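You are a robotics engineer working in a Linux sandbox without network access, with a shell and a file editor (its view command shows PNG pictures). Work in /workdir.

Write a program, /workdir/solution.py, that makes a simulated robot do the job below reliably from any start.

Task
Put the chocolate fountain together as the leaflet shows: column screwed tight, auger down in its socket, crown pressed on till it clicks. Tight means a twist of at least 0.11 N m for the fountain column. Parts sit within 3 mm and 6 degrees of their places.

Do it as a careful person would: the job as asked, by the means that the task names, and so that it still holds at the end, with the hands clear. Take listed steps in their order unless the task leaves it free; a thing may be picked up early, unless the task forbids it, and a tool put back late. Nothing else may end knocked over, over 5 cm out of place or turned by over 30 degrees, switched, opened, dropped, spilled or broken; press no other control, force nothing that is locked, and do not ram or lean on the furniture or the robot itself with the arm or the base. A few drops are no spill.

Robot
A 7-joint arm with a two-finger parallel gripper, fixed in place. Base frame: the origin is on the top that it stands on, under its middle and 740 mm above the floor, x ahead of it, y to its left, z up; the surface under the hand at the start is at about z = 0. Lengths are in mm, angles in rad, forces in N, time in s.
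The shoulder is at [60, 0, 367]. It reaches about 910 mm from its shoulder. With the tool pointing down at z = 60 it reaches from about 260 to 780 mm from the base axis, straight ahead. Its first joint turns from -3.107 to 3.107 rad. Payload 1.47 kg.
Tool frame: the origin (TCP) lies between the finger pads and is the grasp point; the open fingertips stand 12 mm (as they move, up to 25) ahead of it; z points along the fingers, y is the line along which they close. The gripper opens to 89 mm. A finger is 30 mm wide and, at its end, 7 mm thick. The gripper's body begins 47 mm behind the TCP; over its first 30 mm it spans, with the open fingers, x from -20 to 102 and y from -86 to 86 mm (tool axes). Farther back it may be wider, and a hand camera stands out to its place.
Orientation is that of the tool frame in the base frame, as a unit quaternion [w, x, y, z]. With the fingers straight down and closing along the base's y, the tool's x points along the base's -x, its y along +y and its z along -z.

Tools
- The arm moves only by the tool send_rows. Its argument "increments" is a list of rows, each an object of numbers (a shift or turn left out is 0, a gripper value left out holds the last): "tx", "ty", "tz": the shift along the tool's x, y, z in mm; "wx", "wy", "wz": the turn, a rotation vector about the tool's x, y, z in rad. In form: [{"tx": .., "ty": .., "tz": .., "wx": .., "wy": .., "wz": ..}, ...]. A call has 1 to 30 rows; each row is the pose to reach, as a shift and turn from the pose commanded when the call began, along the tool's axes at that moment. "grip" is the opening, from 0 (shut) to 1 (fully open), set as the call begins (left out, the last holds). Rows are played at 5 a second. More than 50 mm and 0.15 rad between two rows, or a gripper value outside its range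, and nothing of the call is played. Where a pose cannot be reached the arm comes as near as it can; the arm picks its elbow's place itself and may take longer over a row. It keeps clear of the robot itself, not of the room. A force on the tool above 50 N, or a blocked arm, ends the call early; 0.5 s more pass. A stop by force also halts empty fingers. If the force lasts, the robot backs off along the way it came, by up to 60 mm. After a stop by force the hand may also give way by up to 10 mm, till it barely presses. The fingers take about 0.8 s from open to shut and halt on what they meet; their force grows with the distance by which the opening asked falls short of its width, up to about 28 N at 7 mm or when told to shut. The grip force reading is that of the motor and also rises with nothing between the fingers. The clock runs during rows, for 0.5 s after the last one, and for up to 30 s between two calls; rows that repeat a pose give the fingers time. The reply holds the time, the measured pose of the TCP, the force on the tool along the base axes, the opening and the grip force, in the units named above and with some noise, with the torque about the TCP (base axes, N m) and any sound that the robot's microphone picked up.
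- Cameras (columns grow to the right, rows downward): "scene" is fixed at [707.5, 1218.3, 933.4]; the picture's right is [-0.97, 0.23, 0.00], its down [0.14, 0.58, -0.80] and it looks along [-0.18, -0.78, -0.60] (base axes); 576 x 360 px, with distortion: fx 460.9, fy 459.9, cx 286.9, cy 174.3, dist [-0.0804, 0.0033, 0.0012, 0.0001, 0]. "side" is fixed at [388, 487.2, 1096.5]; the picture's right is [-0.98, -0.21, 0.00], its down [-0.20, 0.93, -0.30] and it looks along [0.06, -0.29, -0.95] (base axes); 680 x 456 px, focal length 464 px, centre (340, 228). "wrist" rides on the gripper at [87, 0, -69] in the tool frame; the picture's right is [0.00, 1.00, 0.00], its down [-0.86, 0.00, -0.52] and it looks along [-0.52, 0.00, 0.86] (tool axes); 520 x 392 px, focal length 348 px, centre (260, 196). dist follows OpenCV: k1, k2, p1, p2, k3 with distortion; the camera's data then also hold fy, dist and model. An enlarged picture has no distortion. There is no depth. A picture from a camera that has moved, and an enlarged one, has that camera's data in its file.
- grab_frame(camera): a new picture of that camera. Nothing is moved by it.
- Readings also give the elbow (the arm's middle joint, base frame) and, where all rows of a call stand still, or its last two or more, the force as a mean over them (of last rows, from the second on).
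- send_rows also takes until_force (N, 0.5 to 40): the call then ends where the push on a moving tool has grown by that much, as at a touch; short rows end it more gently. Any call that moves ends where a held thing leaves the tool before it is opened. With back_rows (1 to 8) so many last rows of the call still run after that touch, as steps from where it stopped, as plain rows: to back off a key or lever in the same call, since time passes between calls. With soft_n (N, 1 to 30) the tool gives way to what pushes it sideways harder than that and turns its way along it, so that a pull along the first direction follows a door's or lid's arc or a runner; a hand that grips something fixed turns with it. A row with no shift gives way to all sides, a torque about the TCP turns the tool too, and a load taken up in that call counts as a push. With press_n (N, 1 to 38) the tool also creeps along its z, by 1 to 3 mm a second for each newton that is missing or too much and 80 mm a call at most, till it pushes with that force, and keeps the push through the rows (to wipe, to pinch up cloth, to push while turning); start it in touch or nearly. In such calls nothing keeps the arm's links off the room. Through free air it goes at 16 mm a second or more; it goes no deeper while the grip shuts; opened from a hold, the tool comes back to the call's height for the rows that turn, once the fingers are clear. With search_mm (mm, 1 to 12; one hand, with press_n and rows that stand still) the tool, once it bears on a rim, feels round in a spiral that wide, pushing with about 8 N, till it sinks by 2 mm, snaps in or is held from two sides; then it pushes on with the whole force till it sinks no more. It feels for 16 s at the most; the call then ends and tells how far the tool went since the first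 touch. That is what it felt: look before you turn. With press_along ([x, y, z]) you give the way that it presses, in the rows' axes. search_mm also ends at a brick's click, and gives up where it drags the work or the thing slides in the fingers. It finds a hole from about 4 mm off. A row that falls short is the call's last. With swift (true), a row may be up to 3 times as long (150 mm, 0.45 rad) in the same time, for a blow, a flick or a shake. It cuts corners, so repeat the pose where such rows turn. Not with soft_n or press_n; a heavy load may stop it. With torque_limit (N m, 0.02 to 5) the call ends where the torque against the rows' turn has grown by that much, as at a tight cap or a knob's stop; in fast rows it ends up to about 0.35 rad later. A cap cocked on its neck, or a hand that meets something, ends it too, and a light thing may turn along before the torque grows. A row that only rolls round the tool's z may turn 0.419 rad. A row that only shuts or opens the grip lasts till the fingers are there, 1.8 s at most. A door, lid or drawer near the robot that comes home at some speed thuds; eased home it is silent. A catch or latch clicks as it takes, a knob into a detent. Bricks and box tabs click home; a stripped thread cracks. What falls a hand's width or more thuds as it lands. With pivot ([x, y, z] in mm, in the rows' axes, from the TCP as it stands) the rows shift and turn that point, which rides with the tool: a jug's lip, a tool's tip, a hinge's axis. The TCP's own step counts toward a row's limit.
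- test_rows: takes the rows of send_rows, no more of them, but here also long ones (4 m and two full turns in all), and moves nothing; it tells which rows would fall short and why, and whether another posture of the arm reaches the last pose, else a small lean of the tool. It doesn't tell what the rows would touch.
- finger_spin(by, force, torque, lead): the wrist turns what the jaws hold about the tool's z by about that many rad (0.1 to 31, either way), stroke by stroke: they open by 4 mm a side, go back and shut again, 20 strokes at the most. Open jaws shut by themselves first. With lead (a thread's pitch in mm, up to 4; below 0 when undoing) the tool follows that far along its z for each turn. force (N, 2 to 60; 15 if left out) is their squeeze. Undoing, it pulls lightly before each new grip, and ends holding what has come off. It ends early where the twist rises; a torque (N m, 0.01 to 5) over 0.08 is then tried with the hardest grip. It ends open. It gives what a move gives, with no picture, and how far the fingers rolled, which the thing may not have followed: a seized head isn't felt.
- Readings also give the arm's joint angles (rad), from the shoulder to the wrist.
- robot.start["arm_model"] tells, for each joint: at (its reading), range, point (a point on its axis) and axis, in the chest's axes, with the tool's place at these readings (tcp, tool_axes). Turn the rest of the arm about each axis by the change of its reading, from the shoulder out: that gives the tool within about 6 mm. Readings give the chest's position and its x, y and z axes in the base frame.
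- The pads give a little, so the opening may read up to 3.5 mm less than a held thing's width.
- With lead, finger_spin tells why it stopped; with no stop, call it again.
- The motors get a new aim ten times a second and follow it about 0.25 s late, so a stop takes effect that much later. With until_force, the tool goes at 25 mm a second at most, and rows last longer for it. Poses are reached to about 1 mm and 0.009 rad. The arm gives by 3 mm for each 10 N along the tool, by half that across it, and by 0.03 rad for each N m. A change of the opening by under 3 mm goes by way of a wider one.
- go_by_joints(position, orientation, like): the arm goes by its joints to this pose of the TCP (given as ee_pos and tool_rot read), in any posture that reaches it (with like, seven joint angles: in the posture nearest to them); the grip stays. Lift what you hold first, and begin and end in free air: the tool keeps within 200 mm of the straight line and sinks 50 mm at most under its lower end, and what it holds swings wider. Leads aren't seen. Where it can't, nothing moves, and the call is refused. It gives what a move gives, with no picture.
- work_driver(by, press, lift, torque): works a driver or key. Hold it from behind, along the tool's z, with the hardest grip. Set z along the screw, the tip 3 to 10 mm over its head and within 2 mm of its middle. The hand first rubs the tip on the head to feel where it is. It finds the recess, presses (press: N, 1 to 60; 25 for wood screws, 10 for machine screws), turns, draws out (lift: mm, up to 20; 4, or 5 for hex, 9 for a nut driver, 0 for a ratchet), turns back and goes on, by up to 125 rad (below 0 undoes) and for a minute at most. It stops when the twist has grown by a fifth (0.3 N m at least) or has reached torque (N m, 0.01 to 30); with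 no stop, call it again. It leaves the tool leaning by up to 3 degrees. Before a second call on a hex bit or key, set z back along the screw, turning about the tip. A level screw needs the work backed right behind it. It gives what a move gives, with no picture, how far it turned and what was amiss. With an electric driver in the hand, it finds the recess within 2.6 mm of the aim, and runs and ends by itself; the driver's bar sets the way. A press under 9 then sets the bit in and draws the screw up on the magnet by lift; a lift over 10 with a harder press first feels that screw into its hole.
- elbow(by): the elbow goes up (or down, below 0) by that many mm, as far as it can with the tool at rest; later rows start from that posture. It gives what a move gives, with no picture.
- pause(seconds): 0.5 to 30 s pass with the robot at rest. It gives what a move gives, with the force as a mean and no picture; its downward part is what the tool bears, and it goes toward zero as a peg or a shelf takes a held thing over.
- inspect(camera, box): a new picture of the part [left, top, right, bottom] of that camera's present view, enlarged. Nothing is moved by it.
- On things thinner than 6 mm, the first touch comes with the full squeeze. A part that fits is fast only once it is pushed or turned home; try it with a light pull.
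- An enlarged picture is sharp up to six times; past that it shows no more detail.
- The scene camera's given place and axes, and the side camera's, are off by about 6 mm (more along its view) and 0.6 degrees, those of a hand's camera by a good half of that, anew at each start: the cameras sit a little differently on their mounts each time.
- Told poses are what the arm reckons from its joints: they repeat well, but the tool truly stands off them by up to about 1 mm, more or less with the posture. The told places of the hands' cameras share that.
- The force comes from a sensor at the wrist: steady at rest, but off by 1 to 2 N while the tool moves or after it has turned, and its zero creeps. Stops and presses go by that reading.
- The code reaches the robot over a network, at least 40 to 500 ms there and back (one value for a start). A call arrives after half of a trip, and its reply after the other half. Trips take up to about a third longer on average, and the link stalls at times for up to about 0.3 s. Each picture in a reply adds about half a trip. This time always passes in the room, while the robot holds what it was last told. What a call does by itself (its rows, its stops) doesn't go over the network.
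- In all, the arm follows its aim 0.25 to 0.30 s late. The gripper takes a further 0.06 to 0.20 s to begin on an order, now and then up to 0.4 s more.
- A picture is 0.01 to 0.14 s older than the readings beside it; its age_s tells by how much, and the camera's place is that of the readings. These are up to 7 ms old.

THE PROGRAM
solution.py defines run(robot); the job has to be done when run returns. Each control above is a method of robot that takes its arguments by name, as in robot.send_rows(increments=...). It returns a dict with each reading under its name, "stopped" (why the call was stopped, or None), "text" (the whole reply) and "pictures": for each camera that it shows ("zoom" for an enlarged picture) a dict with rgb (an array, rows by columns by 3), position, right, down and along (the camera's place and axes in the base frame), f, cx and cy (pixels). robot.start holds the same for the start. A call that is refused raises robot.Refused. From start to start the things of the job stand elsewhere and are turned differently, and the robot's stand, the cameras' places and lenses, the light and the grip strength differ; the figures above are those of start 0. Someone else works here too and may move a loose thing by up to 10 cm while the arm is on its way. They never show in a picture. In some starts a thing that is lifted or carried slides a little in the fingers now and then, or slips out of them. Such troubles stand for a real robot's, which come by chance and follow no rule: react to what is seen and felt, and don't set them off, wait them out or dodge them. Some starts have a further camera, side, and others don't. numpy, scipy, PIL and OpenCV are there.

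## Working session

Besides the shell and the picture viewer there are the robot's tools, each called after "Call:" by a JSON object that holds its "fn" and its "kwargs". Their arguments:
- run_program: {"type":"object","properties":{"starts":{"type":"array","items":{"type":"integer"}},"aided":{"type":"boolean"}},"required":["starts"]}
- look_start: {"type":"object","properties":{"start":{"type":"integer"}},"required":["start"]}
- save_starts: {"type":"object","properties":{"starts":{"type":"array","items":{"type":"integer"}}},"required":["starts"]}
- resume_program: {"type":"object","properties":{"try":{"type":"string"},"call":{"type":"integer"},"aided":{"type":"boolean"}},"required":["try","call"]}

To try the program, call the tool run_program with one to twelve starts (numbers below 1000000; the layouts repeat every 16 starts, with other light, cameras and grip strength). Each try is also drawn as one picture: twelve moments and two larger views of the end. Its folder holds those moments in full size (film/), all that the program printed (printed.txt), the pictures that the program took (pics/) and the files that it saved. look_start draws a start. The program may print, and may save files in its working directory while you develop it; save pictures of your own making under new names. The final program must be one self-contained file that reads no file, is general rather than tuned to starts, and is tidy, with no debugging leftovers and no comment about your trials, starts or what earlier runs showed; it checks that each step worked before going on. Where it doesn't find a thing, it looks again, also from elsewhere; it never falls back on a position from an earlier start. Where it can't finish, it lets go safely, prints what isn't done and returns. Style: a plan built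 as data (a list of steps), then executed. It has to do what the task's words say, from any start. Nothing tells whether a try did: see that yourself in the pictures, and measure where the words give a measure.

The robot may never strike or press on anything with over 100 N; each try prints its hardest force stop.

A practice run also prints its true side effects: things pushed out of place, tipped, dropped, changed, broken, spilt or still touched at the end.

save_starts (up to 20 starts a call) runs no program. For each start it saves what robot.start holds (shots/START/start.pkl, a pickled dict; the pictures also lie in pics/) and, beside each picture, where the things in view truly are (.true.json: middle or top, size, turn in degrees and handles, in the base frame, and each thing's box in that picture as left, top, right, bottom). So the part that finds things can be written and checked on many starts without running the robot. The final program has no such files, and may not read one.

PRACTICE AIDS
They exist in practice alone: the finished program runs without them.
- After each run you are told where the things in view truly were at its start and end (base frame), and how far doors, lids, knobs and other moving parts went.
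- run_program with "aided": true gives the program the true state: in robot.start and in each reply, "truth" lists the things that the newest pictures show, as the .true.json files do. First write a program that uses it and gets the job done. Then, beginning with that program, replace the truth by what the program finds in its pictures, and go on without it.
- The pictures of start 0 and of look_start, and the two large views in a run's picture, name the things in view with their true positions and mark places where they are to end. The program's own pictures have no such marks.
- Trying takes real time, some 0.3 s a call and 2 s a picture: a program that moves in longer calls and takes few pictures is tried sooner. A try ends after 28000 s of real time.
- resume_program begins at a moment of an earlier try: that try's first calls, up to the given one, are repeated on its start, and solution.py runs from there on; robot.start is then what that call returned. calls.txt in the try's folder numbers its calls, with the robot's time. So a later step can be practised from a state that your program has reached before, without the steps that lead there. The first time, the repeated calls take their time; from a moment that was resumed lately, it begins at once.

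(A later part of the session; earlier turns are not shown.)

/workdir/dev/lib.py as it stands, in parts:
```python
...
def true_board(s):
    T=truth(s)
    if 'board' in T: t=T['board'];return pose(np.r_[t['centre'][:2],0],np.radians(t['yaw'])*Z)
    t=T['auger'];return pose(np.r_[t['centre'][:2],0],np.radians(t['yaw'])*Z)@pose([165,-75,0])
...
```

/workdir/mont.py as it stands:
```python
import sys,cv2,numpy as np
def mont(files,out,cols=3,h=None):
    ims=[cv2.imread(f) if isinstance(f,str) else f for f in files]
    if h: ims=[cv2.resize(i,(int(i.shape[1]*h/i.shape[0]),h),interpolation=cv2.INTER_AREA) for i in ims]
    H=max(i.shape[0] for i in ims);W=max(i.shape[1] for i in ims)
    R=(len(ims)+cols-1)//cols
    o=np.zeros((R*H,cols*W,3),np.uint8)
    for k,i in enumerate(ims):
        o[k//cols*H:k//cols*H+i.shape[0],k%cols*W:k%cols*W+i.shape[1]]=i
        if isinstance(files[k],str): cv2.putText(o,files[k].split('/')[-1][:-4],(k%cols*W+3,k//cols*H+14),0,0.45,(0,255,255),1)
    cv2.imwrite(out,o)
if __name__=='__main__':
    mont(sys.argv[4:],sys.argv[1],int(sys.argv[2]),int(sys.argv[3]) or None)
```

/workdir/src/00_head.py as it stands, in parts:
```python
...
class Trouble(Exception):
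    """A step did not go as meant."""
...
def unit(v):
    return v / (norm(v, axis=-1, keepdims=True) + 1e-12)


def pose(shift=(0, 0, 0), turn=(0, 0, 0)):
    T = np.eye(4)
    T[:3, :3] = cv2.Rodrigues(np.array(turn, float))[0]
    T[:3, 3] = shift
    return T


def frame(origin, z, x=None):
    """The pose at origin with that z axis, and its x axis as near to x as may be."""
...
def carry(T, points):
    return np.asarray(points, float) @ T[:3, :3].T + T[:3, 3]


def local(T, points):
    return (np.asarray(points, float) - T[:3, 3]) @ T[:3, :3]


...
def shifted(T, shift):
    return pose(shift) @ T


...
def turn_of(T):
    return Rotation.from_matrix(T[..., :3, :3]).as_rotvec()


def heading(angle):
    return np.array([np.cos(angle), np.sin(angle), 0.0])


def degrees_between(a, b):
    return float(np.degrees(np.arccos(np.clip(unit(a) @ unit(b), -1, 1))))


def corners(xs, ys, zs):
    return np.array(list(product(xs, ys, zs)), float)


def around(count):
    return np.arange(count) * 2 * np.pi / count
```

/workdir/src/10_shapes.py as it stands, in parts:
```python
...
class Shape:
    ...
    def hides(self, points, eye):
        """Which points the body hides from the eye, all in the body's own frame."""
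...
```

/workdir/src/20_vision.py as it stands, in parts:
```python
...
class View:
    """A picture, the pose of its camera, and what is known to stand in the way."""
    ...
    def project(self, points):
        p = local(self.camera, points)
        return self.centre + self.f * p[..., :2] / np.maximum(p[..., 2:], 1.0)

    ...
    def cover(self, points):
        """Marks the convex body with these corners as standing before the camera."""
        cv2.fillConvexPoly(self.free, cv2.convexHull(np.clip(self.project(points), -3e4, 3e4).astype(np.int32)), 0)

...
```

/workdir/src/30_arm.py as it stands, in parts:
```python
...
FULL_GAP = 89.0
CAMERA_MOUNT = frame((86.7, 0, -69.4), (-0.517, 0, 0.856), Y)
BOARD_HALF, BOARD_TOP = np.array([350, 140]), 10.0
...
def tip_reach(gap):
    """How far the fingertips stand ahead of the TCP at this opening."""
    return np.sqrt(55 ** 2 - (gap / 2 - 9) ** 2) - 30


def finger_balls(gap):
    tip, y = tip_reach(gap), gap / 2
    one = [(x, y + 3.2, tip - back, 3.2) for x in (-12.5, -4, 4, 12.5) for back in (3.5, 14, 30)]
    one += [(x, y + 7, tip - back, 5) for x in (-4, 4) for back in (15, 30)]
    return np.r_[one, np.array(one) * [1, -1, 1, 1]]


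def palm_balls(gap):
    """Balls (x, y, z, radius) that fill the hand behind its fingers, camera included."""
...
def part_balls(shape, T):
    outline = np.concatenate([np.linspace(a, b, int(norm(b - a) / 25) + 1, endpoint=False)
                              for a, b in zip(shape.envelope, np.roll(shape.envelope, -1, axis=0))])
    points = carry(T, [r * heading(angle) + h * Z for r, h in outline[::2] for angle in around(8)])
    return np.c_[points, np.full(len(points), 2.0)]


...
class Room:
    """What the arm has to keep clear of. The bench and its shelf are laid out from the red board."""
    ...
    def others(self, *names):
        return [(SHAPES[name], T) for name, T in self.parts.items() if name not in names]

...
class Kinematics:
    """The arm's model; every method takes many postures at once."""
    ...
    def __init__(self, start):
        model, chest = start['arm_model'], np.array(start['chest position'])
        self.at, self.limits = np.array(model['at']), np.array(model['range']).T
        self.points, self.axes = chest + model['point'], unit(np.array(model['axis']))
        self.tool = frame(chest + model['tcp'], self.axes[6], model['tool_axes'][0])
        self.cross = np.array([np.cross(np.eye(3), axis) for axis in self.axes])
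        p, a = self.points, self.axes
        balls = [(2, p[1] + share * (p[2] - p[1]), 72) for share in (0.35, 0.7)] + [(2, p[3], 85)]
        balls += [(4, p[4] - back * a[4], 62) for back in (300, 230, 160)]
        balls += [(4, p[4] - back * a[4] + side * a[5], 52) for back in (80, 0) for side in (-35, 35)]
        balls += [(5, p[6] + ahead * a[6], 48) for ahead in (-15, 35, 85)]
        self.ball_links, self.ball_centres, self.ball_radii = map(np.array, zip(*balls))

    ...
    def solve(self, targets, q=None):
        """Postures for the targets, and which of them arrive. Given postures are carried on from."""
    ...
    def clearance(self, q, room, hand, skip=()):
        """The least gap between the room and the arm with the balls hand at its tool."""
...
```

View /workdir/v/a.png

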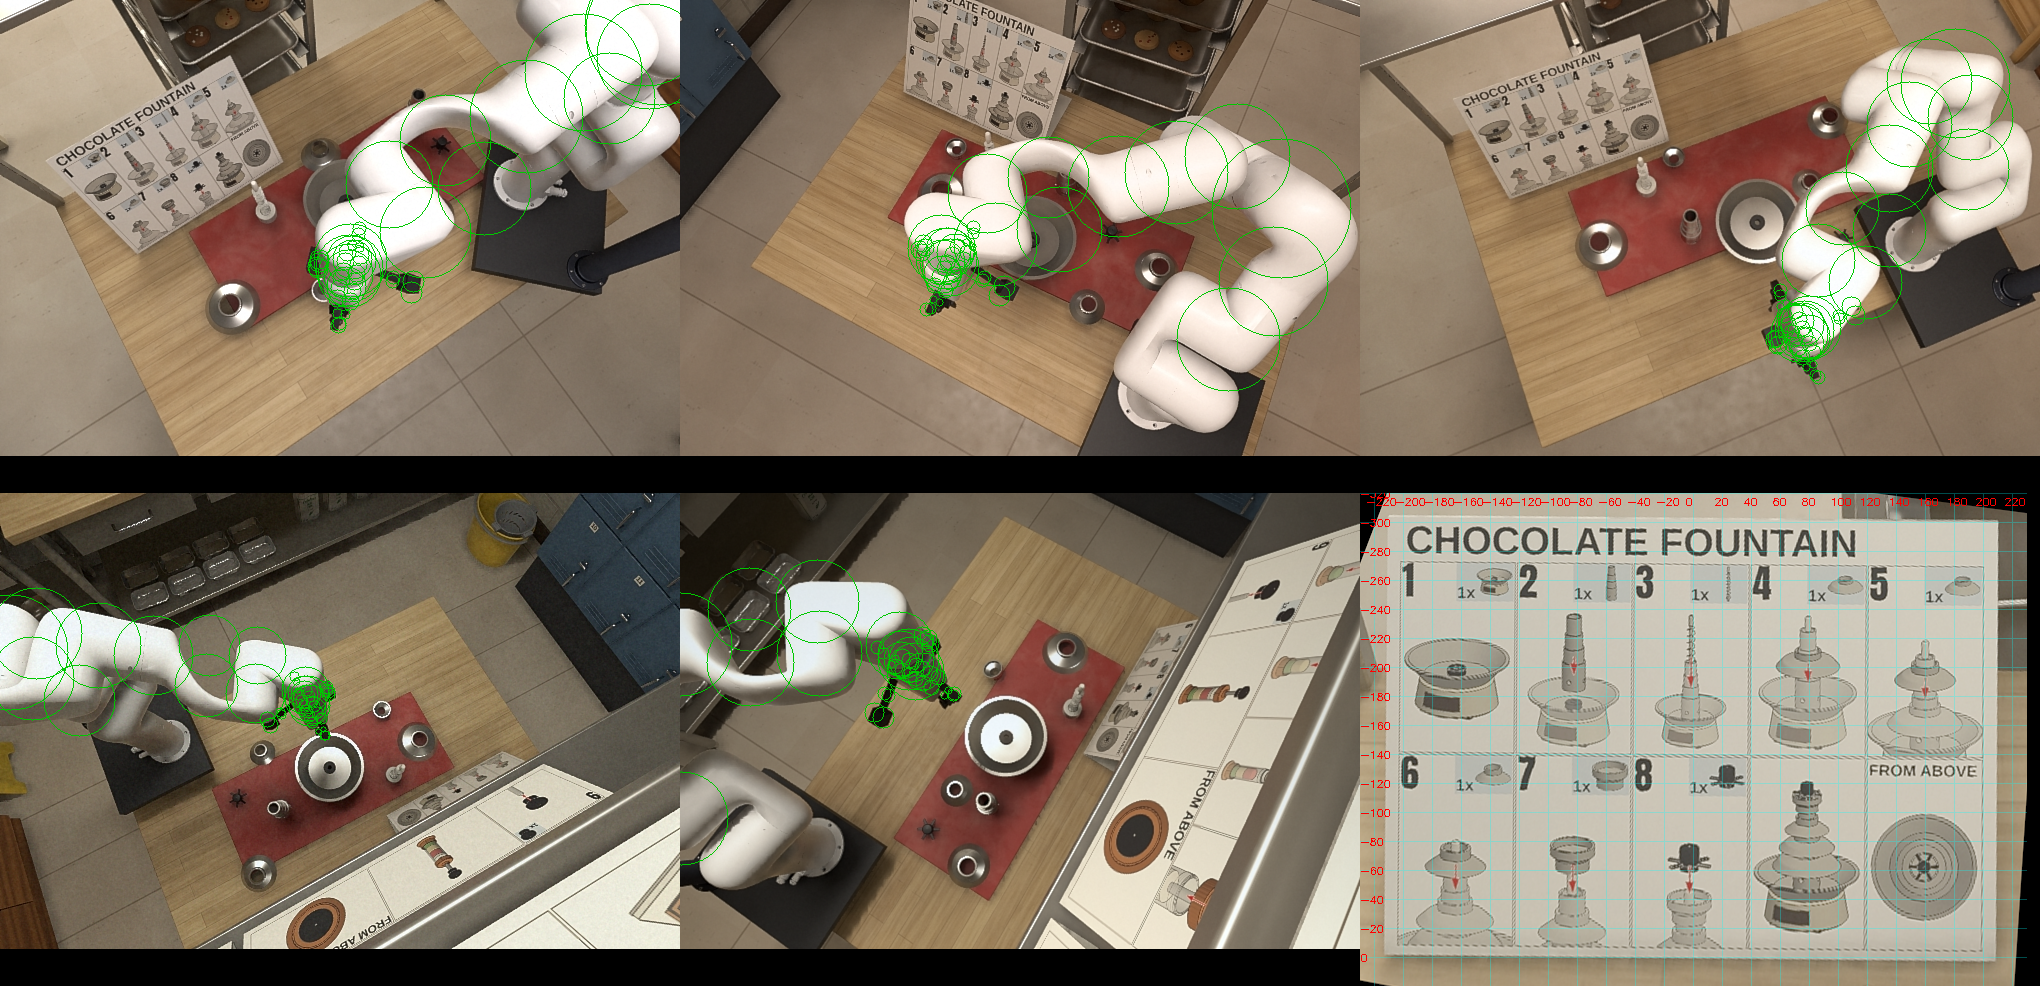

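```bash
cd /workdir; python3 - <<'E'
f='src/30_arm.py';s=open(f).read()
s=s.replace("+ side * a[5], 52) for back in (80, 0) for side in (-35, 35)]","+ side * a[5], 52) for back, side in ((140, -50), (70, -62), (0, -50), (0, 5))]")
s+='''Route = namedtuple('Route', 'cost index joints')


class Arm:
    """Moves the robot, and keeps its latest readings and what it holds."""

    def __init__(self, robot):
        self.robot, self.reading = robot, robot.start
        self.model = Kinematics(robot.start)
        self.room = None
        self.held, self.in_hand = None, None
        self.sounds = []

    def call(self, control, **arguments):
        try:
            reply = getattr(self.robot, control)(**arguments)
        except self.robot.Refused as refusal:
            raise Trouble(f'{control} was refused: {refusal}') from None
        if 'ee_pos' in reply:
            self.reading = reply
        return reply

    @property
    def tcp(self):
        w, x, y, z = self.reading['tool_rot']
        return pose(self.reading['ee_pos'], Rotation.from_quat([x, y, z, w]).as_rotvec())

    @property
    def joints(self):
        return np.array(self.reading['joint angles'])

    @property
    def gap(self):
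        return self.reading['finger_gap']

    def rest(self):
        """Waits a moment and gives the mean force on the tool."""
        reply = self.call('pause', seconds=0.5)
        return np.array(reply.get('mean force', reply['wrist_force']))

    def hand_balls(self):
        balls = [finger_balls(self.gap), palm_balls(self.gap)]
        if self.held:
            balls.append(part_balls(SHAPES[self.held], self.in_hand))
        return np.concatenate(balls)

    def set_gap(self, gap, rows=2):
        return self.call('send_rows', increments=[{'tz': 0.0}] * rows, grip=float(np.clip(gap / FULL_GAP, 0, 1)))

    def line(self, target, step=20.0, **options):
        """Goes straight to the pose. Tells whether the move ran to its end."""
        change = inv(self.tcp) @ target
        shift, turn = change[:3, 3], turn_of(change)
        count = int(np.clip(np.ceil(max(norm(shift) / step, norm(turn) / 0.08)), 1, 30))
        rows = [dict(zip(('tx', 'ty', 'tz', 'wx', 'wy', 'wz'), (np.r_[shift, turn] * (i + 1) / count).tolist()))
                for i in range(count)]
        return not self.call('send_rows', increments=rows, **options)['stopped']

    def settle(self, target, within=0.25):
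        """Goes to a pose in free air and takes out what is left over."""
        for _ in range(3):
            change = inv(self.tcp) @ target
            if norm(change[:3, 3]) < within and norm(turn_of(change)) < within / 80:
                break
            if not self.line(target):
                raise Trouble(f'the arm was stopped: {self.reading["stopped"]}')

    def routes(self, paths, hand, margin, costs=0.0, skip=(), here=False):
        """Ranks those paths (rows of tool poses) that the arm can follow with margin to spare.

        here: the arm keeps its present posture, else it may take up any at a path's beginning.
        """
        paths = np.asarray(paths)
        if not len(paths):
            return []
        index = np.arange(len(paths))
        first, ok = self.model.solve(paths[:, 0], np.tile(self.joints, (len(paths), 1)) if here else None)
        q, gaps, strain = first, np.full(len(paths), np.inf), np.zeros(len(paths))
        for key in range(paths.shape[1]):
            if key:
                q, ok = self.model.solve(paths[index, key], q)
            if ok.any():
                index, q = index[ok], q[ok]
                gaps[index] = np.minimum(gaps[index], self.model.clearance(q, self.room, hand, skip))
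                strain[index] = np.maximum(strain[index], self.model.strain(q))
                ok = gaps[index] > margin
            if not ok.any():
                return []
            index, q = index[ok], q[ok]
        costs = costs + strain + 6 / np.clip(gaps - margin + 4, 4, 40) + 0.04 * np.abs(first - self.joints).max(1)
        return [Route(costs[i], i, first[i]) for i in index[np.argsort(costs[index])]]

    def way_to(self, goal):
        """Postures that lead to the goal through free air, or None."""
        ends, hand = np.array([self.joints, goal]), self.hand_balls()
        poses = self.model.tcp(ends)
        stops, seeds = [], []
        for T, q in zip(poses, ends):
            inward = (unit(T[:3, 3] * [1, 1, 0]) * 450 - T[:3, 3]) * [1, 1, 0]
            for up, pull, forward in product((50, 130, 240, 340), (0, 0.5), (0, 120)):
                stops.append(shifted(T, up * Z + pull * inward - forward * self.room.board[:3, 1]))
                seeds.append(q)
        stops = np.array(stops)
        near, near_ok = self.model.solve(stops, self.model.solve(stops, seeds)[0])
        bearings = np.linspace(*np.arctan2(poses[:, 1, 3], poses[:, 0, 3]), 3)
        high, high_ok = self.model.solve(np.array([frame(400 * heading(b) + 520 * Z, -Z, heading(b + roll))
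                                                   for b in bearings for roll in (-1.3, 0, 1.3)]))
        nodes = np.r_[ends, near[near_ok], high[high_ok]]
        gaps = self.model.clearance(nodes, self.room, hand)
        nodes = nodes[np.r_[True, True, gaps[2:] > 18]]

        def free(a, b):
            q = np.linspace(nodes[a], nodes[b], int(np.abs(nodes[a] - nodes[b]).max() / 0.035) + 4)
            tcp = self.model.tcp(q)
            from_ends = norm(tcp[:, None, :3, 3] - poses[:, :3, 3], axis=2)
            needed = np.minimum(25, (gaps[:2] - 3 + 0.1 * from_ends).min(1))
            if self.held:
                tilt = np.arccos(np.clip((tcp @ self.in_hand)[:, 2, 2], -1, 1))
                if tilt.max() > max(tilt[0], tilt[-1]) + 0.6:
                    return False
            return np.all(self.model.clearance(q, self.room, hand) > needed)

        length = np.abs((nodes[:, None] - nodes) * [1, 1.5, 1, 1, 0.6, 0.6, 0.4]).max(2) + 0.3
        ways, offers = {0: []}, [(length[0, b] + length[b, 1], length[0, b], 0, b) for b in range(1, len(nodes))]
        while offers and 1 not in ways:
            offers.sort(reverse=True)
            _, gone, a, b = offers.pop()
            if b not in ways and free(a, b):
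                ways[b] = ways[a] + [nodes[b]]
                offers += [(gone + length[b, c] + length[c, 1], gone + length[b, c], b, c)
                           for c in range(len(nodes)) if c not in ways]
        return ways.get(1)

    def travel(self, routes):
        """Goes to the beginning of the best route to which there is a way, and gives its index."""
        for route in routes[:8]:
            way = self.way_to(route.joints)
            if way is not None and all(self.swing(q) for q in way):
                return route.index
        raise Trouble('there is no free way for the arm')

    def swing(self, goal):
        """Goes by the joints, in pieces short enough for the arm to take the direct way."""
        q = np.linspace(self.joints, goal, 13)
        poses = self.model.tcp(q)
        p = poses[:, :3, 3]
        if norm(p - np.linspace(p[0], p[-1], 13), axis=1).max() > 130 or p[:, 2].min() < min(p[0, 2], p[-1, 2]) - 30:
            return self.swing(q[6]) and self.swing(goal)
        x, y, z, w = Rotation.from_matrix(poses[-1, :3, :3]).as_quat().tolist()
        try:
            reply = self.call('go_by_joints', position=p[-1].tolist(), orientation=[w, x, y, z], like=goal.tolist())
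        except Trouble:
            return False
        if reply['stopped']:
            raise Trouble(f'the arm was stopped: {reply["stopped"]}')
        return True


'''
open(f,'w').write(s)
E
cat > src/25_search.py <<'E'
# ---------------------------------------------------------------- searching whole pictures

def find_board(views):
    """The red board's rough pose, with its y axis pointing away from the robot, or None."""
    cell = 10.0
    xs, ys = np.arange(-400, 1400, cell), np.arange(-1100, 1100, cell)
    grid = np.dstack([*np.meshgrid(xs, ys), np.full((len(ys), len(xs)), BOARD_TOP)])
    red = np.zeros(grid.shape[:2], np.float32)
    for view in views:
        redness = np.log(cv2.blur(view.rgb, (3, 3)) + 8.0).astype(np.float32) @ np.float32([1, -2, 1])
        mask = np.clip((redness - np.median(redness) - 0.3) / 0.25, 0, 1)
        red = np.maximum(red, cv2.remap(mask, view.project(grid).astype(np.float32), None, cv2.INTER_LINEAR))
    offsets = np.dstack(np.meshgrid(*[np.arange(-45, 46) * cell] * 2))
    best = Sight(0.3, None)
    for angle in np.radians(np.arange(0, 180, 1.5)):
        beyond = (np.abs(offsets @ pose(turn=angle * Z)[:2, :2]) - BOARD_HALF).max(2)
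        inside = np.clip(0.5 - beyond / cell, 0, 1)
        border = np.clip(5.5 - beyond / cell, 0, 1) - inside
        kernel = inside / inside.sum() - 0.5 * border / border.sum()
        _, score, _, (column, row) = cv2.minMaxLoc(cv2.filter2D(red, -1, kernel, borderType=cv2.BORDER_CONSTANT))
        if score > best.score:
            best = Sight(score, pose((xs[column], ys[row], 0), angle * Z))
    if best.pose is not None and local(best.pose, np.zeros(3))[1] > 0:
        return best.pose @ pose(turn=np.pi * Z)
    return best.pose


E
cat > src/40_eyes.py <<'E'
# ---------------------------------------------------------------- looking with the hand camera

class Eyes:
    """Takes pictures, and keeps the room's record of where the parts are."""

    def __init__(self, arm):
        self.arm, self.mount = arm, CAMERA_MOUNT
        self.lens = View.of(arm.robot.start['pictures']['wrist'])

    @property
    def room(self):
        return self.arm.room

    def snap(self, points=None):
        """A picture of the hand camera, enlarged so far as it still holds the given points."""
        self.arm.rest()
        tcp, gap = self.arm.tcp, self.arm.gap
        if points is None:
            picture = self.arm.call('grab_frame', camera='wrist')['pictures']['wrist']
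        else:
            self.lens.camera = tcp @ self.mount
            pixels = np.clip(self.lens.project(points), 30, self.lens.size - 30)
            spread = self.lens.project(points)
            low = np.clip(np.minimum(spread.min(0), pixels.mean(0) - 30), 0, None)
            high = np.minimum(np.maximum(spread.max(0), pixels.mean(0) + 30), self.lens.size)
            picture = self.arm.call('inspect', camera='wrist', box=[int(v) for v in (*low, *high)])['pictures']['zoom']
        view = View.of(picture)
        view.camera = tcp @ self.mount
        tip = tip_reach(gap)
        for side in (1, -1):
            for half_width, inner, outer, front, back in ((17, -0.7, 7.5, -1, 42), (10, 5, 13, 7, 42),
                                                          (15, 0, 32, 40, 62)):
                view.cover(carry(tcp, corners((-half_width, half_width), side * (gap / 2 + np.array([inner, outer])),
                                              (tip - front, tip - back))))
        return view

    def face(self, point, distance, slant=30.0, bearing=None, target=None):
        """Brings the camera to look at the point from about that distance, slant (degrees) and bearing.

        With target, a part's name, no other part may stand in the line of sight.
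        """
        poses, costs = [], []
        for far, tip, azimuth in product((1, 1.3, 1.7, 2.2), (4, 18, 32, 46, 58), around(12)):
            back = np.cos(np.radians(tip)) * Z + np.sin(np.radians(tip)) * heading(azimuth)
            eye = point + far * distance * back
            cost = 1.5 * (far - 1) + abs(tip - slant) / 25
            if bearing is not None:
                cost += 1.5 * (1 - np.cos(azimuth - bearing))
            if target:
                probes = point + min(SHAPES[target].radius, 50) * np.array([heading(a) for a in around(6)])
                cost += sum(6 * shape.hides(local(T, probes), local(T, eye)).mean()
                            for shape, T in self.room.others(target) if norm(T[:2, 3] - point[:2]) > 30)
            camera = frame(eye, -back, heading(azimuth + np.pi / 2))
            for roll in around(6):
                poses.append([camera @ pose(turn=roll * Z) @ pose(turn=-0.08 * X) @ inv(self.mount)])
                costs.append(cost + 1.5 * max(0.0, poses[-1][0][2, 2] + 0.8))
        self.arm.travel(self.arm.routes(poses, self.arm.hand_balls(), 28, np.array(costs)))


E
cat > dev/build.sh <<'E'
#!/bin/bash
cd /workdir; cat src/[0-8]*.py "$@" > solution.py
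E
chmod +x dev/build.sh
cat > dev/x_survey.py <<'E'
def run(robot):
    import pickle,time
    arm=Arm(robot);eyes=Eyes(arm);t=time.time()
    arm.room=Room(find_board([View.of(p) for k,p in robot.start['pictures'].items() if k=='scene']))
    views=[]
    for x,y in [(-280,-130),(-280,110),(0,170),(280,150),(280,-130),(0,-170)]:
        try: eyes.face(carry(arm.room.board,(x,y,0)),480,slant=0)
        except Trouble as e: print(x,y,e);continue
        views.append(eyes.snap())
    print([(int(v.eye[2]),int(degrees_between(v.camera[:3,2],-Z))) for v in views],round(time.time()-t))
    pickle.dump(dict(board=arm.room.board,views=[v.__dict__ for v in views]),open('survey.pkl','wb'))
E
cat > dev/t5.py <<'E'
from lib import *
for s in range(16):
    d=pickle.load(open(f'/workdir/shots/{s}/start.pkl','rb'));t=time.time();B=find_board([View.of(d['pictures']['scene'])]);D=inv(true_board(s))@B
    print(s,D[:2,3].round(),np.degrees(turn_of(D)[2]).round(1),round(time.time()-t,1),end=' | ')
E
python3 dev/t5.py; dev/build.sh dev/x_survey.py
```

```text
0 [-3.  7.] -0.0 0.3 | 1 [ 3. 17.] 2.0 0.3 | 2 [-18.  -1.] -0.0 0.3 | 3 [  0. -15.] -1.5 0.3 | 4 [-20.   5.] 0.0 0.3 | 5 [-10.  -5.] 0.0 0.3 | 6 [-14.  -5.] -0.5 0.3 | 7 [-5.  1.] -0.0 0.3 | 8 [ 10. -25.] -1.5 0.3 | 9 [ 20. -15.] -1.5 0.3 | 10 [ -2. -15.] -0.0 0.3 | 11 [ -2. -27.] -0.5 0.3 | 12 [ 0. -5.] -1.5 0.3 | 13 [-3. 18.] -0.0 0.3 | 14 [20.  5.] 0.0 0.3 | 15 [0. 5.] -1.5 0.3 | 
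```

Call:
{"fn": "run_program", "kwargs": {"starts": [7]}}

```text
start 7: the program ran to its end; ended at 28 s after 18 calls; force stops 0; side effects: none; picture: runs/005_start7/film.png
truly, at the start (base frame, mm): fountain base middle [395.0, -284.0, 58.0], turned -180.0 degrees; fountain auger middle [560.0, -383.0, 110.0], turned -180.0 degrees; large fountain tier middle [726.0, -331.0, 28.0], turned -147.0 degrees; medium fountain tier middle [105.0, -458.0, 24.0], turned 19.0 degrees; small fountain tier middle [306.0, -59.0, 14.0], turned 66.0 degrees; auger guide middle [57.0, -298.0, 26.0], turned 13.0 degrees; fountain column middle [458.0, -597.0, 23.0], turned 175.0 degrees; fountain crown middle [484.0, -142.0, 15.0], turned 14.0 degrees; red work board middle [395.0, -309.0, 20.0], turned -180.0 degrees
truly, at the end (base frame, mm): fountain base middle [395.0, -284.0, 58.0], turned -180.0 degrees; fountain auger middle [560.0, -383.0, 110.0], turned -180.0 degrees; large fountain tier middle [726.0, -331.0, 28.0], turned -147.0 degrees; medium fountain tier middle [105.0, -458.0, 24.0], turned 19.0 degrees; small fountain tier middle [306.0, -59.0, 14.0], turned 66.0 degrees; auger guide middle [57.0, -298.0, 26.0], turned 13.0 degrees; fountain column middle [458.0, -597.0, 23.0], turned 175.0 degrees; fountain crown middle [484.0, -142.0, 15.0], turned 14.0 degrees; red work board middle [395.0, -309.0, 20.0], turned -180.0 degrees
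[(478, 7), (479, 4), (456, 20), (479, 4), (478, 0), (478, 8)] 24
```

Call:
{"fn": "run_program", "kwargs": {"starts": [16,17,18,19,21,22,24,26,28,29]}}

```text
start 16: the program ran to its end; ended at 29 s after 19 calls; force stops 0; side effects: none; picture: runs/006_start16/film.png
truly, at the start (base frame, mm): fountain base middle [445.0, 120.0, 58.0], turned -135.0 degrees; fountain auger middle [633.0, 166.0, 110.0], turned -135.0 degrees; large fountain tier middle [653.0, 402.0, 28.0], turned -40.0 degrees; medium fountain tier middle [542.0, -22.0, 25.0], turned 135.0 degrees; small fountain tier middle [219.0, 75.0, 22.0], turned 138.0 degrees; auger guide middle [244.0, -108.0, 26.0], turned -91.0 degrees; fountain column middle [332.0, -136.0, 93.0], turned 27.0 degrees; fountain crown middle [458.0, 320.0, 20.0], turned -69.0 degrees; chocolate cookie middle [782.0, -358.0, 419.0], turned -135.0 degrees; sweet bun middle [816.0, -346.0, 284.0]; chip cookie middle [782.0, -358.0, 119.0], turned -128.0 degrees; chip cookie middle [841.0, -290.0, 419.0], turned -129.0 degrees; cherry cookie middle [841.0, -290.0, 119.0], turned -123.0 degrees; sweet bun middle [895.0, -246.0, 286.0]; red work board middle [463.0, 103.0, 20.0], turned -135.0 degrees; cherry cookie middle [900.0, -222.0, 419.0], turned -148.0 degrees
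truly, at the end (base frame, mm): fountain base middle [445.0, 120.0, 58.0], turned -135.0 degrees; fountain auger middle [633.0, 166.0, 110.0], turned -135.0 degrees; large fountain tier middle [653.0, 402.0, 28.0], turned -40.0 degrees; medium fountain tier middle [542.0, -22.0, 25.0], turned 135.0 degrees; small fountain tier middle [219.0, 75.0, 22.0], turned 138.0 degrees; auger guide middle [244.0, -108.0, 26.0], turned -91.0 degrees; fountain column middle [332.0, -136.0, 93.0], turned 27.0 degrees; fountain crown middle [458.0, 320.0, 20.0], turned -69.0 degrees; red work board middle [463.0, 103.0, 20.0], turned -135.0 degrees
[(478, 7), (478, 4), (456, 20), (456, 16), (479, 4), (478, 8)] 26

start 17: the program ran to its end; ended at 28 s after 21 calls; force stops 0; side effects: none; picture: runs/006_start17/film.png
truly, at the start (base frame, mm): fountain base middle [415.0, -191.0, 58.0], turned -88.0 degrees; fountain auger middle [590.0, -324.0, 110.0], turned -179.0 degrees; large fountain tier middle [677.0, -219.0, 28.0], turned 92.0 degrees; medium fountain tier middle [129.0, -280.0, 26.0], turned 167.0 degrees; small fountain tier middle [239.0, -126.0, 24.0], turned 79.0 degrees; auger guide middle [262.0, -313.0, 26.0], turned -145.0 degrees; fountain column middle [412.0, -376.0, 93.0], turned 32.0 degrees; fountain crown middle [703.0, -340.0, 25.0], turned 89.0 degrees; red work board middle [423.0, -253.0, 20.0], turned -179.0 degrees
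truly, at the end (base frame, mm): fountain base middle [415.0, -191.0, 58.0], turned -88.0 degrees; fountain auger middle [590.0, -324.0, 110.0], turned -179.0 degrees; large fountain tier middle [677.0, -219.0, 28.0], turned 92.0 degrees; medium fountain tier middle [129.0, -280.0, 26.0], turned 167.0 degrees; small fountain tier middle [239.0, -126.0, 24.0], turned 79.0 degrees; auger guide middle [262.0, -313.0, 26.0], turned -145.0 degrees; fountain column middle [412.0, -376.0, 93.0], turned 32.0 degrees; fountain crown middle [703.0, -340.0, 25.0], turned 89.0 degrees; red work board middle [423.0, -253.0, 20.0], turned -179.0 degrees
[(478, 7), (478, 4), (456, 20), (478, 4), (478, 7), (478, 7)] 26

start 18: the program ran to its end; ended at 27 s after 19 calls; force stops 0; side effects: none; picture: runs/006_start18/film.png
truly, at the start (base frame, mm): fountain base middle [516.0, -120.0, 58.0], turned -45.0 degrees; fountain auger middle [470.0, 67.0, 110.0], turned -45.0 degrees; large fountain tier middle [317.0, 136.0, 28.0], turned -148.0 degrees; medium fountain tier middle [842.0, -269.0, 25.0], turned 139.0 degrees; small fountain tier middle [670.0, -225.0, 24.0], turned 15.0 degrees; auger guide middle [834.0, -122.0, 16.0], turned 85.0 degrees; fountain column middle [468.0, -443.0, 23.0], turned -46.0 degrees; fountain crown middle [226.0, -3.0, 23.0], turned 110.0 degrees
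truly, at the end (base frame, mm): fountain base middle [516.0, -120.0, 58.0], turned -45.0 degrees; fountain auger middle [470.0, 67.0, 110.0], turned -45.0 degrees; large fountain tier middle [317.0, 136.0, 28.0], turned -148.0 degrees; medium fountain tier middle [842.0, -269.0, 25.0], turned 139.0 degrees; small fountain tier middle [670.0, -225.0, 24.0], turned 15.0 degrees; auger guide middle [834.0, -122.0, 16.0], turned 85.0 degrees; fountain column middle [468.0, -443.0, 23.0], turned -46.0 degrees; fountain crown middle [226.0, -3.0, 23.0], turned 110.0 degrees; red work board middle [534.0, -102.0, 20.0], turned -45.0 degrees
[(478, 7), (479, 4), (456, 20), (478, 4), (478, 8), (478, 7)] 25

start 19: the program ran to its end; ended at 30 s after 22 calls; force stops 0; side effects: none; picture: runs/006_start19/film.png
truly, at the start (base frame, mm): fountain base middle [450.0, -230.0, 58.0], turned 180.0 degrees; fountain auger middle [615.0, -330.0, 110.0], turned 180.0 degrees; large fountain tier middle [765.0, -296.0, 28.0], turned 43.0 degrees; medium fountain tier middle [67.0, -314.0, 22.0], turned -54.0 degrees; small fountain tier middle [244.0, -338.0, 24.0], turned 126.0 degrees; auger guide middle [367.0, -51.0, 16.0], turned -150.0 degrees; fountain column middle [379.0, -538.0, 22.0], turned 174.0 degrees; fountain crown middle [624.0, -137.0, 25.0], turned -160.0 degrees
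truly, at the end (base frame, mm): fountain base middle [450.0, -230.0, 58.0], turned 180.0 degrees; fountain auger middle [615.0, -330.0, 110.0], turned 180.0 degrees; large fountain tier middle [765.0, -296.0, 28.0], turned 43.0 degrees; medium fountain tier middle [67.0, -314.0, 22.0], turned -54.0 degrees; small fountain tier middle [244.0, -338.0, 24.0], turned 126.0 degrees; auger guide middle [367.0, -51.0, 16.0], turned -150.0 degrees; fountain column middle [379.0, -538.0, 22.0], turned 174.0 degrees; fountain crown middle [624.0, -137.0, 25.0], turned -160.0 degrees; red work board middle [450.0, -255.0, 20.0], turned 180.0 degrees
[(478, 7), (479, 4), (456, 20), (456, 16), (478, 4), (478, 7)] 28

start 21: the program ran to its end; ended at 30 s after 19 calls; force stops 0; side effects: none; picture: runs/006_start21/film.png
truly, at the start (base frame, mm): fountain base middle [350.0, 280.0, 58.0], turned 0.0 degrees; fountain auger middle [185.0, 380.0, 110.0], turned 0.0 degrees; large fountain tier middle [78.0, 378.0, 28.0], turned 157.0 degrees; medium fountain tier middle [641.0, 471.0, 22.0], turned -71.0 degrees; small fountain tier middle [672.0, 297.0, 24.0], turned -98.0 degrees; auger guide middle [394.0, 494.0, 16.0], turned -136.0 degrees; fountain column middle [529.0, 438.0, 93.0], turned 105.0 degrees; fountain crown middle [314.0, 128.0, 15.0], turned 2.0 degrees; red work board middle [350.0, 305.0, 20.0], turned 0.0 degrees
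truly, at the end (base frame, mm): fountain base middle [350.0, 280.0, 58.0], turned 0.0 degrees; fountain auger middle [185.0, 380.0, 110.0], turned 0.0 degrees; large fountain tier middle [78.0, 378.0, 28.0], turned 157.0 degrees; medium fountain tier middle [641.0, 471.0, 22.0], turned -71.0 degrees; small fountain tier middle [672.0, 297.0, 24.0], turned -98.0 degrees; auger guide middle [394.0, 494.0, 16.0], turned -136.0 degrees; fountain column middle [529.0, 438.0, 93.0], turned 105.0 degrees; fountain crown middle [314.0, 128.0, 15.0], turned 2.0 degrees; red work board middle [350.0, 305.0, 20.0], turned 0.0 degrees
[(478, 7), (478, 4), (456, 20), (479, 0), (478, 7), (478, 8)] 26

start 22: the program ran to its end; ended at 23 s after 18 calls; force stops 0; side effects: none; picture: runs/006_start22/film.png
truly, at the start (base frame, mm): fountain base middle [456.0, 163.0, 58.0], turned 135.0 degrees; fountain auger middle [692.0, 236.0, 110.0], turned -133.0 degrees; large fountain tier middle [666.0, 477.0, 26.0], turned -93.0 degrees; medium fountain tier middle [532.0, -86.0, 21.0], turned -82.0 degrees; small fountain tier middle [617.0, 50.0, 23.0], turned -20.0 degrees; auger guide middle [341.0, 28.0, 26.0], turned 150.0 degrees; fountain column middle [181.0, 207.0, 22.0], turned -132.0 degrees; fountain crown middle [511.0, 405.0, 15.0], turned 100.0 degrees; red work board middle [525.0, 167.0, 20.0], turned -133.0 degrees
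truly, at the end (base frame, mm): fountain base middle [456.0, 163.0, 58.0], turned 135.0 degrees; fountain auger middle [692.0, 236.0, 110.0], turned -133.0 degrees; large fountain tier middle [666.0, 477.0, 26.0], turned -93.0 degrees; medium fountain tier middle [532.0, -86.0, 21.0], turned -82.0 degrees; small fountain tier middle [617.0, 50.0, 23.0], turned -20.0 degrees; auger guide middle [341.0, 28.0, 26.0], turned 150.0 degrees; fountain column middle [181.0, 207.0, 22.0], turned -132.0 degrees; fountain crown middle [511.0, 405.0, 15.0], turned 100.0 degrees; red work board middle [525.0, 167.0, 20.0], turned -133.0 degrees
[(478, 7), (478, 4), (456, 20), (478, 4), (478, 7), (478, 8)] 23

start 24: the program ran to its end; ended at 29 s after 16 calls; force stops 1, the hardest at 50 N; side effects: none; picture: runs/006_start24/film.png
truly, at the start (base frame, mm): fountain base middle [497.0, -203.0, 58.0], turned -86.0 degrees; fountain auger middle [665.0, -330.0, 110.0], turned 180.0 degrees; large fountain tier middle [860.0, -167.0, 25.0], turned -23.0 degrees; medium fountain tier middle [161.0, -328.0, 26.0], turned 151.0 degrees; small fountain tier middle [302.0, -90.0, 20.0], turned -99.0 degrees; auger guide middle [327.0, -237.0, 26.0], turned 39.0 degrees; fountain column middle [478.0, -378.0, 93.0], turned -120.0 degrees; fountain crown middle [651.0, -228.0, 25.0], turned 126.0 degrees
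truly, at the end (base frame, mm): fountain base middle [497.0, -203.0, 58.0], turned -86.0 degrees; fountain auger middle [665.0, -330.0, 110.0], turned 180.0 degrees; large fountain tier middle [860.0, -167.0, 25.0], turned -23.0 degrees; medium fountain tier middle [161.0, -328.0, 26.0], turned 151.0 degrees; small fountain tier middle [302.0, -90.0, 20.0], turned -99.0 degrees; auger guide middle [327.0, -237.0, 26.0], turned 39.0 degrees; fountain column middle [478.0, -378.0, 93.0], turned -120.0 degrees; fountain crown middle [651.0, -228.0, 25.0], turned 126.0 degrees; red work board middle [500.0, -255.0, 20.0], turned 180.0 degrees
-280 -130 the arm was stopped: the force on the tool passed its limit at 50 N (the readings are from after the stop); the commanded pose is now the measured one
-280 110 the arm was stopped: the arm was blocked; the commanded pose is now the measured one
[(456, 20), (478, 4), (478, 0), (479, 7)] 25

start 26: the program ran to its end; ended at 30 s after 18 calls; force stops 0; side effects: none; picture: runs/006_start26/film.png
truly, at the start (base frame, mm): fountain base middle [552.0, 156.0, 58.0], turned -135.0 degrees; fountain auger middle [739.0, 202.0, 110.0], turned -135.0 degrees; large fountain tier middle [738.0, 407.0, 28.0], turned 168.0 degrees; medium fountain tier middle [684.0, 8.0, 22.0], turned 89.0 degrees; small fountain tier middle [400.0, 67.0, 24.0], turned -135.0 degrees; auger guide middle [479.0, -97.0, 26.0], turned -148.0 degrees; fountain column middle [322.0, -146.0, 83.0], turned 117.0 degrees; fountain crown middle [416.0, 236.0, 15.0], turned 58.0 degrees
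truly, at the end (base frame, mm): fountain base middle [552.0, 156.0, 58.0], turned -135.0 degrees; fountain auger middle [739.0, 202.0, 110.0], turned -135.0 degrees; large fountain tier middle [738.0, 407.0, 28.0], turned 168.0 degrees; medium fountain tier middle [684.0, 8.0, 22.0], turned 89.0 degrees; small fountain tier middle [400.0, 67.0, 24.0], turned -135.0 degrees; auger guide middle [479.0, -97.0, 26.0], turned -148.0 degrees; fountain column middle [322.0, -146.0, 83.0], turned 117.0 degrees; fountain crown middle [416.0, 236.0, 15.0], turned 58.0 degrees; red work board middle [569.0, 138.0, 20.0], turned -135.0 degrees
[(478, 8), (478, 4), (456, 20), (478, 4), (478, 7), (478, 8)] 26

start 28: the program ran to its end; ended at 25 s after 18 calls; force stops 0; side effects: none; picture: runs/006_start28/film.png
truly, at the start (base frame, mm): fountain base middle [361.0, -186.0, 55.0], turned -174.0 degrees; fountain auger middle [565.0, -380.0, 110.0], turned 180.0 degrees; large fountain tier middle [717.0, -287.0, 28.0], turned -159.0 degrees; medium fountain tier middle [75.0, -379.0, 26.0], turned -144.0 degrees; small fountain tier middle [192.0, -240.0, 24.0], turned 167.0 degrees; auger guide middle [174.0, -83.0, 16.0], turned 50.0 degrees; fountain column middle [508.0, -231.0, 93.0], turned -1.0 degrees; fountain crown middle [477.0, -422.0, 25.0], turned 147.0 degrees
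truly, at the end (base frame, mm): fountain base middle [361.0, -186.0, 55.0], turned -174.0 degrees; fountain auger middle [565.0, -380.0, 110.0], turned 180.0 degrees; large fountain tier middle [717.0, -287.0, 28.0], turned -159.0 degrees; medium fountain tier middle [75.0, -379.0, 26.0], turned -144.0 degrees; small fountain tier middle [192.0, -240.0, 24.0], turned 167.0 degrees; auger guide middle [174.0, -83.0, 16.0], turned 50.0 degrees; fountain column middle [508.0, -231.0, 93.0], turned -1.0 degrees; fountain crown middle [477.0, -422.0, 25.0], turned 147.0 degrees; red work board middle [400.0, -305.0, 20.0], turned 180.0 degrees
[(479, 7), (479, 4), (456, 20), (479, 4), (478, 0), (478, 8)] 23

start 29: the program ran to its end; ended at 31 s after 21 calls; force stops 0; side effects: none; picture: runs/006_start29/film.png
truly, at the start (base frame, mm): fountain base middle [443.0, -82.0, 54.0], turned 6.0 degrees; fountain auger middle [652.0, -287.0, 110.0], turned -180.0 degrees; large fountain tier middle [777.0, -79.0, 28.0], turned 116.0 degrees; medium fountain tier middle [223.0, -344.0, 26.0], turned -74.0 degrees; small fountain tier middle [271.0, -143.0, 24.0], turned 80.0 degrees; auger guide middle [272.0, 30.0, 16.0], turned 137.0 degrees; fountain column middle [337.0, -255.0, 93.0], turned 82.0 degrees; fountain crown middle [431.0, -322.0, 25.0], turned 4.0 degrees
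truly, at the end (base frame, mm): fountain base middle [443.0, -82.0, 54.0], turned 6.0 degrees; fountain auger middle [652.0, -287.0, 110.0], turned -180.0 degrees; large fountain tier middle [777.0, -79.0, 28.0], turned 116.0 degrees; medium fountain tier middle [223.0, -344.0, 26.0], turned -74.0 degrees; small fountain tier middle [271.0, -143.0, 24.0], turned 80.0 degrees; auger guide middle [272.0, 30.0, 16.0], turned 137.0 degrees; fountain column middle [337.0, -255.0, 93.0], turned 82.0 degrees; fountain crown middle [431.0, -322.0, 25.0], turned 4.0 degrees; red work board middle [487.0, -213.0, 20.0], turned -180.0 degrees
[(479, 4), (478, 4), (456, 20), (479, 4), (478, 4), (479, 8)] 29
```

```bash
cd /workdir; python3 mont.py v/a.png 4 0 runs/005_start7/pics/00[1-9]*wrist.png runs/005_start7/pics/01*wrist.png $(ls runs/*_start22/pics/*wrist.png | tail -2)
```

```text
(no output)
```

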